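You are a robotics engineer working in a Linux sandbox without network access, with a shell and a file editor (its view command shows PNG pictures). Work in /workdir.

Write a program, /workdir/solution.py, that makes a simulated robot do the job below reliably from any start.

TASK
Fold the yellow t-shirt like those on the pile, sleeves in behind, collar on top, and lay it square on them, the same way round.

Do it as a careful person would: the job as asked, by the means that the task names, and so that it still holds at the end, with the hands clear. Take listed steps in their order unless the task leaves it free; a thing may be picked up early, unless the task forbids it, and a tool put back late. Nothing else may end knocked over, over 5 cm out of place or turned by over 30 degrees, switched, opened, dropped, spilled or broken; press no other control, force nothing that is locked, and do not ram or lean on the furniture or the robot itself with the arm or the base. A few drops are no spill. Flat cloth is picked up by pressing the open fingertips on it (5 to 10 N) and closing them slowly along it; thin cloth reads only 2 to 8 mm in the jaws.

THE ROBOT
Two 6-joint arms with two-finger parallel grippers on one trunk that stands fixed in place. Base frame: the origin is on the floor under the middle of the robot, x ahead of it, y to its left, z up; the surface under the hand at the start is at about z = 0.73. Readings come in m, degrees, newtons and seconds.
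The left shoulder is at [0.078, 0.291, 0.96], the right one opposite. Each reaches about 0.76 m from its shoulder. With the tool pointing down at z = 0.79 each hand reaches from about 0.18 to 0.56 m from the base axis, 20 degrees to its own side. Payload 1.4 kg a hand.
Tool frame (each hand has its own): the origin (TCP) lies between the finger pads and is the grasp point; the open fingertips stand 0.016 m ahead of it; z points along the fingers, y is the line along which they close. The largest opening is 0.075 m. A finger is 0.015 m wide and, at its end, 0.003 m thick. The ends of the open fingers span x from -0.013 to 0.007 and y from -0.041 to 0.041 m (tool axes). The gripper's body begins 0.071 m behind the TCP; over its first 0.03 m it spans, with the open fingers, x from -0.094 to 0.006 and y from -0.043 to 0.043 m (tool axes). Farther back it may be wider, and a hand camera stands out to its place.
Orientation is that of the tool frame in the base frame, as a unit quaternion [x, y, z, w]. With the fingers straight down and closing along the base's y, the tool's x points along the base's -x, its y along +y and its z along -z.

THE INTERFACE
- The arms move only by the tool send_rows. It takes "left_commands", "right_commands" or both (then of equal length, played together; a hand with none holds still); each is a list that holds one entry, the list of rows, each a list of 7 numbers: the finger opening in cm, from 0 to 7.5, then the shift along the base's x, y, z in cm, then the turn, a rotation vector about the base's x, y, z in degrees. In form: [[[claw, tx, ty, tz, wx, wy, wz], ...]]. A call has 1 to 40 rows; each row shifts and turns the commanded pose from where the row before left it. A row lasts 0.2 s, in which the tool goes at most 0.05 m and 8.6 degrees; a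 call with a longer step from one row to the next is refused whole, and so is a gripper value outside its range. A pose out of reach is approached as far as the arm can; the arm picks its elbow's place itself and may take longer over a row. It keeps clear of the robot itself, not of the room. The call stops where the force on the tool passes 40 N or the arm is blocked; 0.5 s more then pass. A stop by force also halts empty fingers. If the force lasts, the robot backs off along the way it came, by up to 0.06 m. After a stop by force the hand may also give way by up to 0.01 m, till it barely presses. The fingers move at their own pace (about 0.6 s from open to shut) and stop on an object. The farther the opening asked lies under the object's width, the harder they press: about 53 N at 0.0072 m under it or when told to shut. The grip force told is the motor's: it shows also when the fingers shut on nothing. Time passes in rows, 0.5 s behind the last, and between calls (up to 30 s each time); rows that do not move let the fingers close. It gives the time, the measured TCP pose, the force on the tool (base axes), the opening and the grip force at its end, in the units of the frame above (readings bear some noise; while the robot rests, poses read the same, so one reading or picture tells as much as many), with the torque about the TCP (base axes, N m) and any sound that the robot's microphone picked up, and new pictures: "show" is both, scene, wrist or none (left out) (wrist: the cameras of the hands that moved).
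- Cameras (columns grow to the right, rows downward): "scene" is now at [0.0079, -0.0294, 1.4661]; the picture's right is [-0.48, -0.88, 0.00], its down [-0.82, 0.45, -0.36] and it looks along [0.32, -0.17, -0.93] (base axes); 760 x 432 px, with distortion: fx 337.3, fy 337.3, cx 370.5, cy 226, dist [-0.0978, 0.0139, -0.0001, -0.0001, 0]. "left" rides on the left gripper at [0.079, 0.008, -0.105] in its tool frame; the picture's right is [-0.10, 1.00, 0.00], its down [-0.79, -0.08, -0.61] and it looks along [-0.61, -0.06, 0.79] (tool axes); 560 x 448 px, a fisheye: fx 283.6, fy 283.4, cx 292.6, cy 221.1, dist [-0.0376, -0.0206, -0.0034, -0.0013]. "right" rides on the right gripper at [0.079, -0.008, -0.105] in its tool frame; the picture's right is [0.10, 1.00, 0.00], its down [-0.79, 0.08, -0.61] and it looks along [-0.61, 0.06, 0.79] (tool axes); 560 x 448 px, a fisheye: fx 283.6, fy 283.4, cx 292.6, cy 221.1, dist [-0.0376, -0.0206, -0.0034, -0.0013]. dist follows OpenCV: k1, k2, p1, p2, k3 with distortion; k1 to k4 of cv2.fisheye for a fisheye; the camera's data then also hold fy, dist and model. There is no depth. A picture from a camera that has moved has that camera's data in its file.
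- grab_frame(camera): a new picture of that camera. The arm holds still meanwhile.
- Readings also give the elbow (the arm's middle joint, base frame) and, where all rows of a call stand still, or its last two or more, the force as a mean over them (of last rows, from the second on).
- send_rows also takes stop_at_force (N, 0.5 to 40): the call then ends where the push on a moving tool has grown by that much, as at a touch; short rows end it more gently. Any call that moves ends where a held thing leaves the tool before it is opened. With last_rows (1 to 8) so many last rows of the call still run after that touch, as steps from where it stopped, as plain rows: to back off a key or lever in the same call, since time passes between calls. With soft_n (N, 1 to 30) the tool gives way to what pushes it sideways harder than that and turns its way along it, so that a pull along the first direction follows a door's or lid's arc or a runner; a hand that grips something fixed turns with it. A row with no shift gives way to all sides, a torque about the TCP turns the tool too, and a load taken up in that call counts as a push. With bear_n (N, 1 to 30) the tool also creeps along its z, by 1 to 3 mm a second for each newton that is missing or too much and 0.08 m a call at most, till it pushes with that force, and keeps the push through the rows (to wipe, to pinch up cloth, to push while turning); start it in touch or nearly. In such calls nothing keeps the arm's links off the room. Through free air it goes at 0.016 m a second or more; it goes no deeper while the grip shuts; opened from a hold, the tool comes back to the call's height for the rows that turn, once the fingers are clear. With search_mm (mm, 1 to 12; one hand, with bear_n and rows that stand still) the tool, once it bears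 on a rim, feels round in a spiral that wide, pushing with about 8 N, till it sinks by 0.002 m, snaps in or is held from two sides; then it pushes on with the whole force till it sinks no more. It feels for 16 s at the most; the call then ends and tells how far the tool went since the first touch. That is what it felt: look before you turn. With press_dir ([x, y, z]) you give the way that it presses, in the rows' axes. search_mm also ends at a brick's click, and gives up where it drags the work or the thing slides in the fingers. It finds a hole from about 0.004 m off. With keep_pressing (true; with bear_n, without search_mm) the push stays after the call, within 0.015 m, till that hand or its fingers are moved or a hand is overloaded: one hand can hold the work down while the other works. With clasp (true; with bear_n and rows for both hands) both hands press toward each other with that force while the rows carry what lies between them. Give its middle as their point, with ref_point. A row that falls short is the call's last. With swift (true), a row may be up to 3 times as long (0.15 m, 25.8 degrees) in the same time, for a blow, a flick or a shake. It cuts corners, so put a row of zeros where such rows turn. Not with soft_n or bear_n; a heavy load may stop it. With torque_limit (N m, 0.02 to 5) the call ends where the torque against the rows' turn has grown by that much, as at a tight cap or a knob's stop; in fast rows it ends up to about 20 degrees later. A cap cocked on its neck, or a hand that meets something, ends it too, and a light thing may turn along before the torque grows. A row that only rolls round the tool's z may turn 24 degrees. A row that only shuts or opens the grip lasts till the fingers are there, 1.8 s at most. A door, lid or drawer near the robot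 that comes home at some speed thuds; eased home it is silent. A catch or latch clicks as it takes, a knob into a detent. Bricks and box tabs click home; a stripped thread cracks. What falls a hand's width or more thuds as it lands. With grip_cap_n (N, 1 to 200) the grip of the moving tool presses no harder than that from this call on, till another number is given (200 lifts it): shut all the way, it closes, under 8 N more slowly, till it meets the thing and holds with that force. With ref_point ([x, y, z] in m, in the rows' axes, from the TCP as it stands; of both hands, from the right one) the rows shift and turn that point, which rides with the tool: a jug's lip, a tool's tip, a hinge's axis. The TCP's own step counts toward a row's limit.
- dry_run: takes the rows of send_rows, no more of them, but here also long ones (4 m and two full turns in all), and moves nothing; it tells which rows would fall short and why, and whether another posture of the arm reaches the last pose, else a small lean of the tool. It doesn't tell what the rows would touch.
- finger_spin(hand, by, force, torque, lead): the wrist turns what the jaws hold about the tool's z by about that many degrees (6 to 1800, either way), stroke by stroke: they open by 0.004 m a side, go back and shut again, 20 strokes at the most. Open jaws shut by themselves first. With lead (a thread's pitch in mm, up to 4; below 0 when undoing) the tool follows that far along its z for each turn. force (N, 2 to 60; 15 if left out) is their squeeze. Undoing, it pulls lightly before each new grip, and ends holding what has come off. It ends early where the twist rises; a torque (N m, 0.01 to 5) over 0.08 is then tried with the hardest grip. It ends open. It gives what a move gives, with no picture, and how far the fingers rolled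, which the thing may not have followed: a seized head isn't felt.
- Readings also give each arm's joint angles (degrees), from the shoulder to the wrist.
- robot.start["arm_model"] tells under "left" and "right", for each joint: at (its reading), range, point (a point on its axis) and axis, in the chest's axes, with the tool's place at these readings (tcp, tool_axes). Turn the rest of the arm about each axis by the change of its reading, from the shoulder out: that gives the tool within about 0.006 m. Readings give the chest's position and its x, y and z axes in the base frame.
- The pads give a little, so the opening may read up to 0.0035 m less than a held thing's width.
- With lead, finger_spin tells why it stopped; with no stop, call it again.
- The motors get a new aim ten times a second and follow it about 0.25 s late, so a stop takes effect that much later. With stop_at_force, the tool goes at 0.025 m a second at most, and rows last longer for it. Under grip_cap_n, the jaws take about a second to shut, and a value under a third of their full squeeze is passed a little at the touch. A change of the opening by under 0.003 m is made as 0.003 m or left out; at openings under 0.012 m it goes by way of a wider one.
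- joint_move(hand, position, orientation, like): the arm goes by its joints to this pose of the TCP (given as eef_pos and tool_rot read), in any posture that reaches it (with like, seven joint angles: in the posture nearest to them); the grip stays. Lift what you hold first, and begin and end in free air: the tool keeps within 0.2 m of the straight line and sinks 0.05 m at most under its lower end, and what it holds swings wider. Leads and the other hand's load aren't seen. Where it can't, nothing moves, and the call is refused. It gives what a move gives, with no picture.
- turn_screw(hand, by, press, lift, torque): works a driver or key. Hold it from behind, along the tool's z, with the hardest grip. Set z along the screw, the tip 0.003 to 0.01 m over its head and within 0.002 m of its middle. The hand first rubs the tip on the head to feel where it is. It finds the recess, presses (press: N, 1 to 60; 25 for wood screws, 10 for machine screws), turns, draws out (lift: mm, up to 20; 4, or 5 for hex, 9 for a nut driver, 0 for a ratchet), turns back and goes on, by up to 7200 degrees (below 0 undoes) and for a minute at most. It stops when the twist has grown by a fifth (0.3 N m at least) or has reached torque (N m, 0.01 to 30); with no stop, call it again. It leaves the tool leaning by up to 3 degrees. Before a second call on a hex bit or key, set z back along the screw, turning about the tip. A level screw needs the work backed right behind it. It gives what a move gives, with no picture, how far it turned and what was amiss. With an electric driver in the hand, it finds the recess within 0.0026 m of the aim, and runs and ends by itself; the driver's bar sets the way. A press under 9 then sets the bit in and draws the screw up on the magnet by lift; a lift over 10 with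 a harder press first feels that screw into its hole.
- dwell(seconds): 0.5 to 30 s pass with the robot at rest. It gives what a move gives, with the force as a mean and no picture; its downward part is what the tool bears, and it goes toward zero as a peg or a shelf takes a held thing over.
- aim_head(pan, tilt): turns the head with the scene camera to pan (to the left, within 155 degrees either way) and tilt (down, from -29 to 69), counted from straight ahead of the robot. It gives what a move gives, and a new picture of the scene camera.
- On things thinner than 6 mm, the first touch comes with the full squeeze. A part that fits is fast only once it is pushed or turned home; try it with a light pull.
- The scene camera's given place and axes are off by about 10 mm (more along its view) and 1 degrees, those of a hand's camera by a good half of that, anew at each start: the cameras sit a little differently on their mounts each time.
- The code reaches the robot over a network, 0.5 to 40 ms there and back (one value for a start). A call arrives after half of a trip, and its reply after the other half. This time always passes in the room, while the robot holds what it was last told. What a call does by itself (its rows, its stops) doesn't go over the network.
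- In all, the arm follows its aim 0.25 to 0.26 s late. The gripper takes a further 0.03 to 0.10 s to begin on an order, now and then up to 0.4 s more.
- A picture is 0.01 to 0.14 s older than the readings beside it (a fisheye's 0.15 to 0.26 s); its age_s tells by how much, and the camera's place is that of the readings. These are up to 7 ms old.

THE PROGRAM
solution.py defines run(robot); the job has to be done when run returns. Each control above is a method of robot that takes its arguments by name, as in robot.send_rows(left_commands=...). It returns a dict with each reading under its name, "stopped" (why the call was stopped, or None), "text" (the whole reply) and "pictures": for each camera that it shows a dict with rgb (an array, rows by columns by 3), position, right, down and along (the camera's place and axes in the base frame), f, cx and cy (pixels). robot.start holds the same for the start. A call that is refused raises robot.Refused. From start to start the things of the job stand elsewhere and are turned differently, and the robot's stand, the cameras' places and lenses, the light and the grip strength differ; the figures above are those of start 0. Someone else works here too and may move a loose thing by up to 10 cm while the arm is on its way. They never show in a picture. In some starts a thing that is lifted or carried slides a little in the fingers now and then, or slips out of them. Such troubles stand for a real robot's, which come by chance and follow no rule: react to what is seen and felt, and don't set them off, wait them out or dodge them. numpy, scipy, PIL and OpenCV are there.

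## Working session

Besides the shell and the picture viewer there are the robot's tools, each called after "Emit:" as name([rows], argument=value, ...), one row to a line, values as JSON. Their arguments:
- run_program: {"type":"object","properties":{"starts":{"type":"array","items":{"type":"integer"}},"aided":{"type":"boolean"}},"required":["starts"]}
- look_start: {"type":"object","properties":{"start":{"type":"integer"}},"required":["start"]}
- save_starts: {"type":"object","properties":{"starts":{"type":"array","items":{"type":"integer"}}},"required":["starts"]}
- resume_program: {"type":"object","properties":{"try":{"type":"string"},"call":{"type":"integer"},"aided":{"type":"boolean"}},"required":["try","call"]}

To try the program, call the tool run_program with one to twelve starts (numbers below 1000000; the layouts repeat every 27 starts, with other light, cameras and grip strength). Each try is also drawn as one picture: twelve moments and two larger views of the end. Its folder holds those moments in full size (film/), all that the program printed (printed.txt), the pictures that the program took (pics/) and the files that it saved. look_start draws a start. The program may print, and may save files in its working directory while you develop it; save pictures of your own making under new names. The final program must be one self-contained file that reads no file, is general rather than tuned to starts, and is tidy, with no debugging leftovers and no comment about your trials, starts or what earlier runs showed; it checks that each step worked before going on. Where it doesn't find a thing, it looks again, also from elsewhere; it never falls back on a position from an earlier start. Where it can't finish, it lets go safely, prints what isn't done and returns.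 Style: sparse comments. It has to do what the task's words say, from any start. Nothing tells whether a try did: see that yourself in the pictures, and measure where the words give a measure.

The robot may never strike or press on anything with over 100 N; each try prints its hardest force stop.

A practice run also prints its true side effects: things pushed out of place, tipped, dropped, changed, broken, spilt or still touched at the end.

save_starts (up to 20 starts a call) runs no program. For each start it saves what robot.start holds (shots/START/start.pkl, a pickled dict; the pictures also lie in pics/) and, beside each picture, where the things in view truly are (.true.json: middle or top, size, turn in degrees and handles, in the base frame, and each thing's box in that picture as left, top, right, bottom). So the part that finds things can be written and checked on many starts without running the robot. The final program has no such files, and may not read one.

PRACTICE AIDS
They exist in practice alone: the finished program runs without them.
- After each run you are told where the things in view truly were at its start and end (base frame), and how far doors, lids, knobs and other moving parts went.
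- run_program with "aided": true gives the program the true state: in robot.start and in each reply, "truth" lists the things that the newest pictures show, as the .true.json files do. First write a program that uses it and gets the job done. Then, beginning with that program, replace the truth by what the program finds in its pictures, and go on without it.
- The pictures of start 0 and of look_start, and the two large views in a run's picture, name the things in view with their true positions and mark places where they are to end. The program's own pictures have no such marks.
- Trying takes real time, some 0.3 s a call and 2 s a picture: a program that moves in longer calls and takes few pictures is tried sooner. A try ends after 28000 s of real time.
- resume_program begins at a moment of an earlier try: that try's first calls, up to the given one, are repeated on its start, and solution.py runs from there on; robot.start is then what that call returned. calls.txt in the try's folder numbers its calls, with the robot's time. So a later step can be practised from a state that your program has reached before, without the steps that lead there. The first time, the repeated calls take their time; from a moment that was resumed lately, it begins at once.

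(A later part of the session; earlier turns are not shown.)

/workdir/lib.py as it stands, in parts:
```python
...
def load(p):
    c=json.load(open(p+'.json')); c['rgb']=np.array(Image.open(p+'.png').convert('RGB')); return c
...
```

```bash
cd /workdir && cat exp.py fake.py lib.py look.py
```

```text
VARIANT = {}
wall = 0.64

def W(tips, wish, stiff=(1.5, 1, 1), claw=None, **k):
    ang = postures(tips, wish, wall, stiff)
    return {**{h: (tips[h], ori(*ang[h]), claw) for h in tips}, **k}

def pinch(b, P, wish, opening, tag, z0=0.0, press=0.016):
    ang = postures(P, wish, wall, (1.5, 1, 30))
    def high(h):
        p = P[h] + UP * 0.06; p[0] = min(p[0], wall - 0.12); return p
    b.go([W({h: high(h) + [0, 0.06 * SIDE[h] * (len(P) - 1), 0.03] for h in P}, ang, claw=opening), W({h: high(h) - UP * 0.02 for h in P}, ang), {h: (P[h] + UP * (0.02 + z0), ori(*ang[h])) for h in P}], tag + ' over', show='wrist')
    off = {h: (b.cmd[h][0] - b.pose(h)[0]) for h in P}
    b.go([{**{h: (P[h] + off[h] * 0.5 - UP * press,) for h in P}, 'n': 3}, {**{h: (P[h] + off[h] * 0.5 - UP * (press + 0.002), None, 0) for h in P}, 'n': int(opening / 0.6)}], tag + ' shut', show='wrist')
    return ang

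def release(b, hands, out, tag, way=(), claw=3.0):
    if way: b.go(way, tag + ' down', show='both')
    b.go([{**{h: (b.cmd[h][0] + out * 0.01 + UP * 0.002, None, claw) for h in hands}, 'n': 3},
          {**{h: (b.cmd[h][0] + out * 0.01 + UP * 0.04 - b.cmd[h][1].apply([0, 0, 0.015]) - A([0.02 * (b.cmd[h][0][0] > 0.5), 0, 0]),) for h in hands}, 'n': 3}], tag + ' free')

def park(b, tag, y=0.3):
    b.go([{h: (A([np.clip(b.cmd[h][0][0], 0.25, 0.48), b.cmd[h][0][1] + 0.08 * SIDE[h] * (abs(b.cmd[h][0][1]) < 0.25), max(0.88, b.cmd[h][0][2])]),) for h in SIDE}, {h: (A([0.3, (y if h == 'left' else -0.3), 0.96]), ori()) for h in SIDE}], tag + ' park', show='both')
    t = b.shirt(); print('   ', t['corners'], t['own_corners'], t['top_z'])

def fold(b):
    t = b.shirt()
    o = A(t['own_corners']); H = (o[0] + o[1]) / 2; H[2] = TABLE; d = A(t['neck']) - H; a0 = np.degrees(np.arctan2(d[1], d[0]))
    opening, a1 = 4.0, 20
    V = 0.094; U = {'left': 0.348, 'right': 0.025}; T = {'left': 30, 'right': -5}
    eu, ev = unit(a0), unit(a0 + 90)
    pinch(b, {h: H + eu * U[h] + ev * V for h in U}, {h: (a0, T[h], 0) for h in U}, opening, 'op1')
    eu, ev = unit(a1), unit(a1 + 90); H = A([0.208, 0.012, TABLE])
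    def at(v, z, **k):
        return W({h: H + eu * (U[h] + 0.003 * SIDE[h]) + ev * v + UP * z for h in U}, {h: (a1 - 8, T[h], 0) for h in U}, **k)
    b.go([{**{h: (b.cmd[h][0] + UP * 0.045 - ev * 0.01 - A([0.02 * (h == 'left'), 0, 0]),) for h in U}, 'n': 3}, at(V - 0.13, 0.11, step=0.025), at(V - 0.18, 0.15, step=0.025)], 'op1 up')
    release(b, U, ev, 'op1', [at(V - 0.16, 0.12, step=0.02), at(V - 0.07, 0.04, step=0.02), at(V - 0.008, 0.012, step=0.015)]); park(b, 'op1')
    pinch(b, {h: H + eu * U[h] - ev * V for h in U}, {h: (a1 - 8, T[h], 0) for h in U}, opening, 'op2')
    b.go([at(-V + 0.025, 0.025, n=3), at(-V + 0.085, 0.11, step=0.025), at(-V + 0.15, 0.14, step=0.025)], 'op2 up')
    release(b, U, -ev, 'op2', [at(-V + 0.14, 0.115, step=0.02), at(-V + 0.06, 0.04, step=0.02), at(-V + 0.002, 0.012, step=0.015)]); park(b, 'op2')
    c = A(b.shirt()['centre']); H = H + ev * ((c - H) @ ev)
    wish = {h: (a1 - 90 * SIDE[h], 32, 0) for h in U}
    pinch(b, {h: H + eu * 0.195 + ev * 0.062 * SIDE[h] for h in U}, wish, 4.0, 'op3')
    a2 = pile(b)[1]; F = A([0.29, 0.08, TABLE])
    def at3(p, a, **k):
        return W({h: p + unit(a + 90) * 0.064 * SIDE[h] for h in U}, {h: (a - 90 * SIDE[h], 32, 0) for h in U}, **k)
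    e2 = unit(a2)
    b.go([at3(H + eu * 0.205 + UP * 0.03, a1, n=3), at3(H + eu * 0.27 + UP * 0.13, a1, step=0.025), at3(H + eu * 0.31 + UP * 0.22, a1, step=0.025), at3(F + e2 * 0.225 + UP * 0.22, a2, step=0.02)], 'op3 up', show='both')
    release(b, U, -e2, 'op3', [at3(F + e2 * 0.21 + UP * 0.185, a2, step=0.02), at3(F + e2 * 0.06 + UP * 0.045, a2, step=0.025), at3(F + UP * 0.016, a2, step=0.015)]); park(b, 'op3', 0.42)

def pile(b):
    t = max((t for t in b.r.start['truth'] if t['name'].startswith('folded')), key=lambda t: t['centre'][2])
    return A([*t['centre'][:2], TABLE]), t['yaw'] + 90

def carry(b, k):
    C, a = pile(b); eu, ev = unit(a), unit(a + 90); h = 'left'
    q = A(b.shirt()['corners']); u = np.sort(q @ eu); v = np.sort(q @ ev)
    u0, u1, v0, v1 = u[:2].mean(), u[2:].mean(), v[:2].mean(), v[2:].mean()
    c = eu * (u0 + u1) / 2 + ev * (v0 + v1) / 2 + UP * TABLE; hl, hw = (u1 - u0) / 2, (v1 - v0) / 2
    print('packet', c.round(3), 2 * hl, 2 * hw, 'variant', k)
    kind, lift = [('side', 0.08), ('side', 0.13), ('side', 0.23), ('corner', 0.31), ('fold', 0.25), ('scoop', 0.08), ('scoop', 0.23), ('top', 0.23)][k]
    stiff = (3, 1, 1)
    if kind == 'scoop':
        g = ev * (hw - 0.04); d = ev; wish = (a, 0, -58); span = 2 * hw - 0.04
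        low = 0.025 * np.sin(np.radians(58)) + 0.002
        b.go([W({h: c + ev * (hw + 0.04) + UP * 0.12}, {h: wish}, claw=4.4), W({h: c + ev * (hw + 0.035) + UP * (low + 0.012)}, {h: wish})], 'scoop over', show='wrist')
        b.go([{h: (c + ev * (hw + 0.025) + UP * (low - 0.008),), 'n': 2}, {h: (c + g - ev * 0.013 + UP * (low - 0.008),), 'step': 0.012}], 'scoop in', show='both')
        b.go([{h: (c + g - ev * 0.004 + UP * 0.008, None, 0), 'n': 4}], 'scoop shut', show='wrist')
    else:
        if kind == 'side': g = ev * (hw - 0.018); d = ev; wish = (a, 5, 0); span = 2 * hw
        if kind == 'top': g = ev * (hw - 0.032); d = ev; wish = (a, 5, 0); span = 2 * hw
        if kind == 'fold': g = -eu * (hl - 0.018); d = -eu; wish = (a - 90, 10, 0); span = 2 * hl
        if kind == 'corner':
            g = ev * (hw - 0.022) - eu * (hl - 0.022); d = g / np.linalg.norm(g); wish = (a + 48, 0, 0); span = 2 * np.hypot(hw, hl) - 0.02
        pinch(b, {h: c + g}, {h: wish}, 5.0, 'carry', 0.015)
    def at(p, **kk): return W({h: p}, {h: wish}, stiff, **kk)
    E = C + g + UP * 0.041
    if lift < 0.2:
        b.go([at(c + g + UP * 0.04, n=3), at(c + g + UP * lift + d * 0.02, step=0.02), at(E - d * 0.13 + UP * (lift - 0.041), step=0.02)], 'carry up', show='both')
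        way = [at(E - d * 0.08 + UP * (lift - 0.041) * 0.8, step=0.015), at(E + UP * 0.02, step=0.015)]
    else:
        b.go([at(c + g + UP * 0.04, n=3), at(c + g + UP * lift * 0.6 - d * span * 0.3, step=0.02), at(c + g + UP * lift - d * span * 0.6, step=0.02), at(E - d * (span - 0.02) + UP * (lift - 0.031), step=0.02)], 'carry up', show='both')
        way = [at(E - d * (span - 0.025) + UP * (span - 0.025), step=0.015), at(E - d * 0.05 + UP * 0.05, step=0.02), at(E + UP * 0.02, step=0.015)]
    b.r.grab_frame(camera='right')
    b.go(way, 'carry down', show='both')
    if kind == 'scoop':
        b.go([{h: (b.cmd[h][0] + UP * 0.005, None, 3.0), 'n': 2}, {h: (b.cmd[h][0] + d * 0.06 + UP * 0.01,), 'n': 4}], 'free')
    else:
        release(b, [h], d, 'carry', claw=4.0)
    b.go([{h: (b.cmd[h][0] + UP * 0.08,)}, {h: (C + [-0.02, 0, 0.17], ori())}], 'look', show='wrist')
    b.go([{h: (A([0.3, 0.1, 0.96]), ori())}], 'away', show='both')
    t = b.shirt(); print('   ', t['corners'], t['own_corners'], t['top_z'])

def run(robot):
    b = Bot(robot)
    k = VARIANT.get(round(robot.start['pictures']['scene']['f'] + robot.start['pictures']['left']['f'], 1), 0)
    robot.aim_head(pan=0, tilt=69)
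    fold(b)
    carry(b, k)
import pickle, json, sys, numpy as np
from scipy.spatial.transform import Rotation as Rot
import solution as S
class Fake:
    class Refused(Exception): pass
    def __init__(s,n):
        s.start=pickle.load(open(f'shots/{n}/start.pkl','rb')); s.start['truth']=json.load(open(f'shots/{n}/pics/000_scene.true.json'))['things']; s.st=dict(s.start); s.st['text']=''
    def aim_head(s,**k): return s.st
    def grab_frame(s,**k): return s.st
    def send_rows(s,**k):
        st=dict(s.st)
        for h in ('left','right'):
            if h+'_commands' in k:
                p=np.array(st[h+'_eef_pos']);R=Rot.from_quat(st[h+'_tool_rot']); rows=k[h+'_commands'][0]
                assert len(rows)<=40
                for r in rows:
                    assert np.linalg.norm(r[1:4])<=5 and np.linalg.norm(r[4:])<=8.6 and 0<=r[0]<=7.5,r
                    p=p+np.array(r[1:4])/100;R=Rot.from_rotvec(r[4:],degrees=True)*R
                st[h+'_eef_pos']=p.round(5).tolist();st[h+'_tool_rot']=R.as_quat().tolist()
        st['time']+=0.5+0.2*len(rows); s.st=st; return st
if __name__=='__main__': S.run(Fake(int(sys.argv[1])))
import numpy as np, cv2, json, pickle
from PIL import Image
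def project(cam, P):
    P=np.asarray(P,float); d=P-np.asarray(cam['position'])
    x=d@np.asarray(cam['right']); y=d@np.asarray(cam['down']); z=d@np.asarray(cam['along'])
    k=cam['dist']
    if cam['model']=='fisheye':
        r=np.hypot(x,y)+1e-12; th=np.arctan2(r,z); t2=th*th
        td=th*(1+t2*(k[0]+t2*(k[1]+t2*(k[2]+t2*k[3])))); u=td*x/r; v=td*y/r; ok=th<1.2
    else:
        zz=np.maximum(z,1e-6); a=x/zz; b=y/zz; r2=a*a+b*b; s=1+r2*(k[0]+r2*(k[1]+r2*k[4]))
        u=a*s+2*k[2]*a*b+k[3]*(r2+2*a*a); v=b*s+k[2]*(r2+2*b*b)+2*k[3]*a*b; ok=(z>0)&(r2<3.5)
    return np.where(ok,cam['f']*u+cam['cx'],-9), np.where(ok,cam['fy']*v+cam['cy'],-9)
def topview(cam,z=0.732,x=(0.1,0.8),y=(-0.5,0.7),res=0.001):
    X,Y=np.meshgrid(np.arange(x[1],x[0],-res),np.arange(y[1],y[0],-res),indexing='ij')
    u,v=project(cam,np.stack([X,Y,np.full_like(X,z)],-1))
    return cv2.remap(np.ascontiguousarray(cam['rgb']),u.astype('f4'),v.astype('f4'),cv2.INTER_CUBIC)
def grid(im,x,y,res,step=0.05):
    im=im.copy()
    for gx in np.arange(np.ceil(x[0]/step),x[1]/step)*step:
        r=int(round((x[1]-gx)/res)); im[min(r,im.shape[0]-1),::6]=(255,0,255); cv2.putText(im,'%.2f'%gx,(0,r),0,0.4,(255,0,0))
    for gy in np.arange(np.ceil(y[0]/step),y[1]/step)*step:
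        c=int(round((y[1]-gy)/res)); im[::6,min(c,im.shape[1]-1)]=(255,0,255); cv2.putText(im,'%.2f'%gy,(c,12),0,0.35,(255,0,0))
    return im
def load(p):
    c=json.load(open(p+'.json')); c['rgb']=np.array(Image.open(p+'.png').convert('RGB')); return c
def ray(cam,u,v):
    p=np.array([[[u,v]]],float); K=np.array([[cam['f'],0,cam['cx']],[0,cam['fy'],cam['cy']],[0,0,1]])
    if cam['model']=='fisheye': q=cv2.fisheye.undistortPoints(p,K,np.array(cam['dist'],float))[0,0]
    else: q=cv2.undistortPoints(p,K,np.array(cam['dist'],float))[0,0]
    d=q[0]*np.array(cam['right'])+q[1]*np.array(cam['down'])+np.array(cam['along']); return d/np.linalg.norm(d)
def sheet(paths,out,cols=3,scale=1.0,crop=None):
    from PIL import ImageDraw
    ims=[]
    for p in paths:
        im=Image.open(p).convert('RGB')
        if crop and 'scene' in p or crop and 'film' in p: im=im.crop(crop)
        im=im.resize((int(im.width*scale),int(im.height*scale)),Image.BICUBIC); ImageDraw.Draw(im).text((3,3),p.split('/')[-1],fill='red'); ims.append(im)
    w=max(i.width for i in ims);h=max(i.height for i in ims)
    W=Image.new('RGB',(w*cols,h*((len(ims)+cols-1)//cols)))
    for i,im in enumerate(ims): W.paste(im,(i%cols*w,i//cols*h))
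    W.save(out)
import sys,glob
from lib import *
def tops(paths,out,cols=3,x=(0.14,0.68),y=(-0.28,0.28),res=0.001,z=0.735,g=True):
    ims=[]
    for p in paths:
        im=topview(load(p[:-4]),z,x,y,res); m=np.percentile(im,97); im=np.clip((im/m)**0.8*235,0,255).astype('u1')
        if g: im=grid(im,x,y,res,0.1)
        cv2.putText(im,p.split('/')[-3][4:]+' '+p.split('/')[-1][:-4],(40,im.shape[0]-8),0,0.5,(255,255,255)); ims.append(im)
    while len(ims)%cols: ims.append(ims[0]*0)
    Image.fromarray(np.vstack([np.hstack(ims[i:i+cols]) for i in range(0,len(ims),cols)])).save(out)
```

```bash
cd /workdir && python3 - <<'E'
import pickle,re
V={}
for k,s in enumerate([10,37,64,91,118,145,172,199]):
    st=pickle.load(open(f'shots/{s}/start.pkl','rb'))
    V[round(st['pictures']['scene']['f']+st['pictures']['left']['f'],1)]=k
print(V)
t=open('exp.py').read().replace('VARIANT = {}','VARIANT = %r'%V); open('exp.py','w').write(t)
E
cat base.py kin.py exp.py > solution.py; for s in 10 37 64 91 118 145 172 199; do python3 fake.py $s | grep -E "variant|posture|Error" ; done
```

```text
{669.4: 0, 692.1: 1, 648.3: 2, 656.2: 3, 629.2: 4, 622.3: 5, 701.8: 6, 687.0: 7}
packet [ 0.358 -0.019  0.73 ] 0.30505539922556524 0.379853598304721 variant 0
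packet [ 0.358 -0.019  0.73 ] 0.30505539922556524 0.379853598304721 variant 1
packet [ 0.358 -0.019  0.73 ] 0.30505539922556524 0.379853598304721 variant 2
packet [ 0.358 -0.019  0.73 ] 0.30505539922556524 0.379853598304721 variant 3
packet [ 0.358 -0.019  0.73 ] 0.30505539922556524 0.379853598304721 variant 4
packet [ 0.358 -0.019  0.73 ] 0.30505539922556524 0.379853598304721 variant 5
packet [ 0.358 -0.019  0.73 ] 0.30505539922556524 0.379853598304721 variant 6
packet [ 0.358 -0.019  0.73 ] 0.30505539922556524 0.379853598304721 variant 7
```

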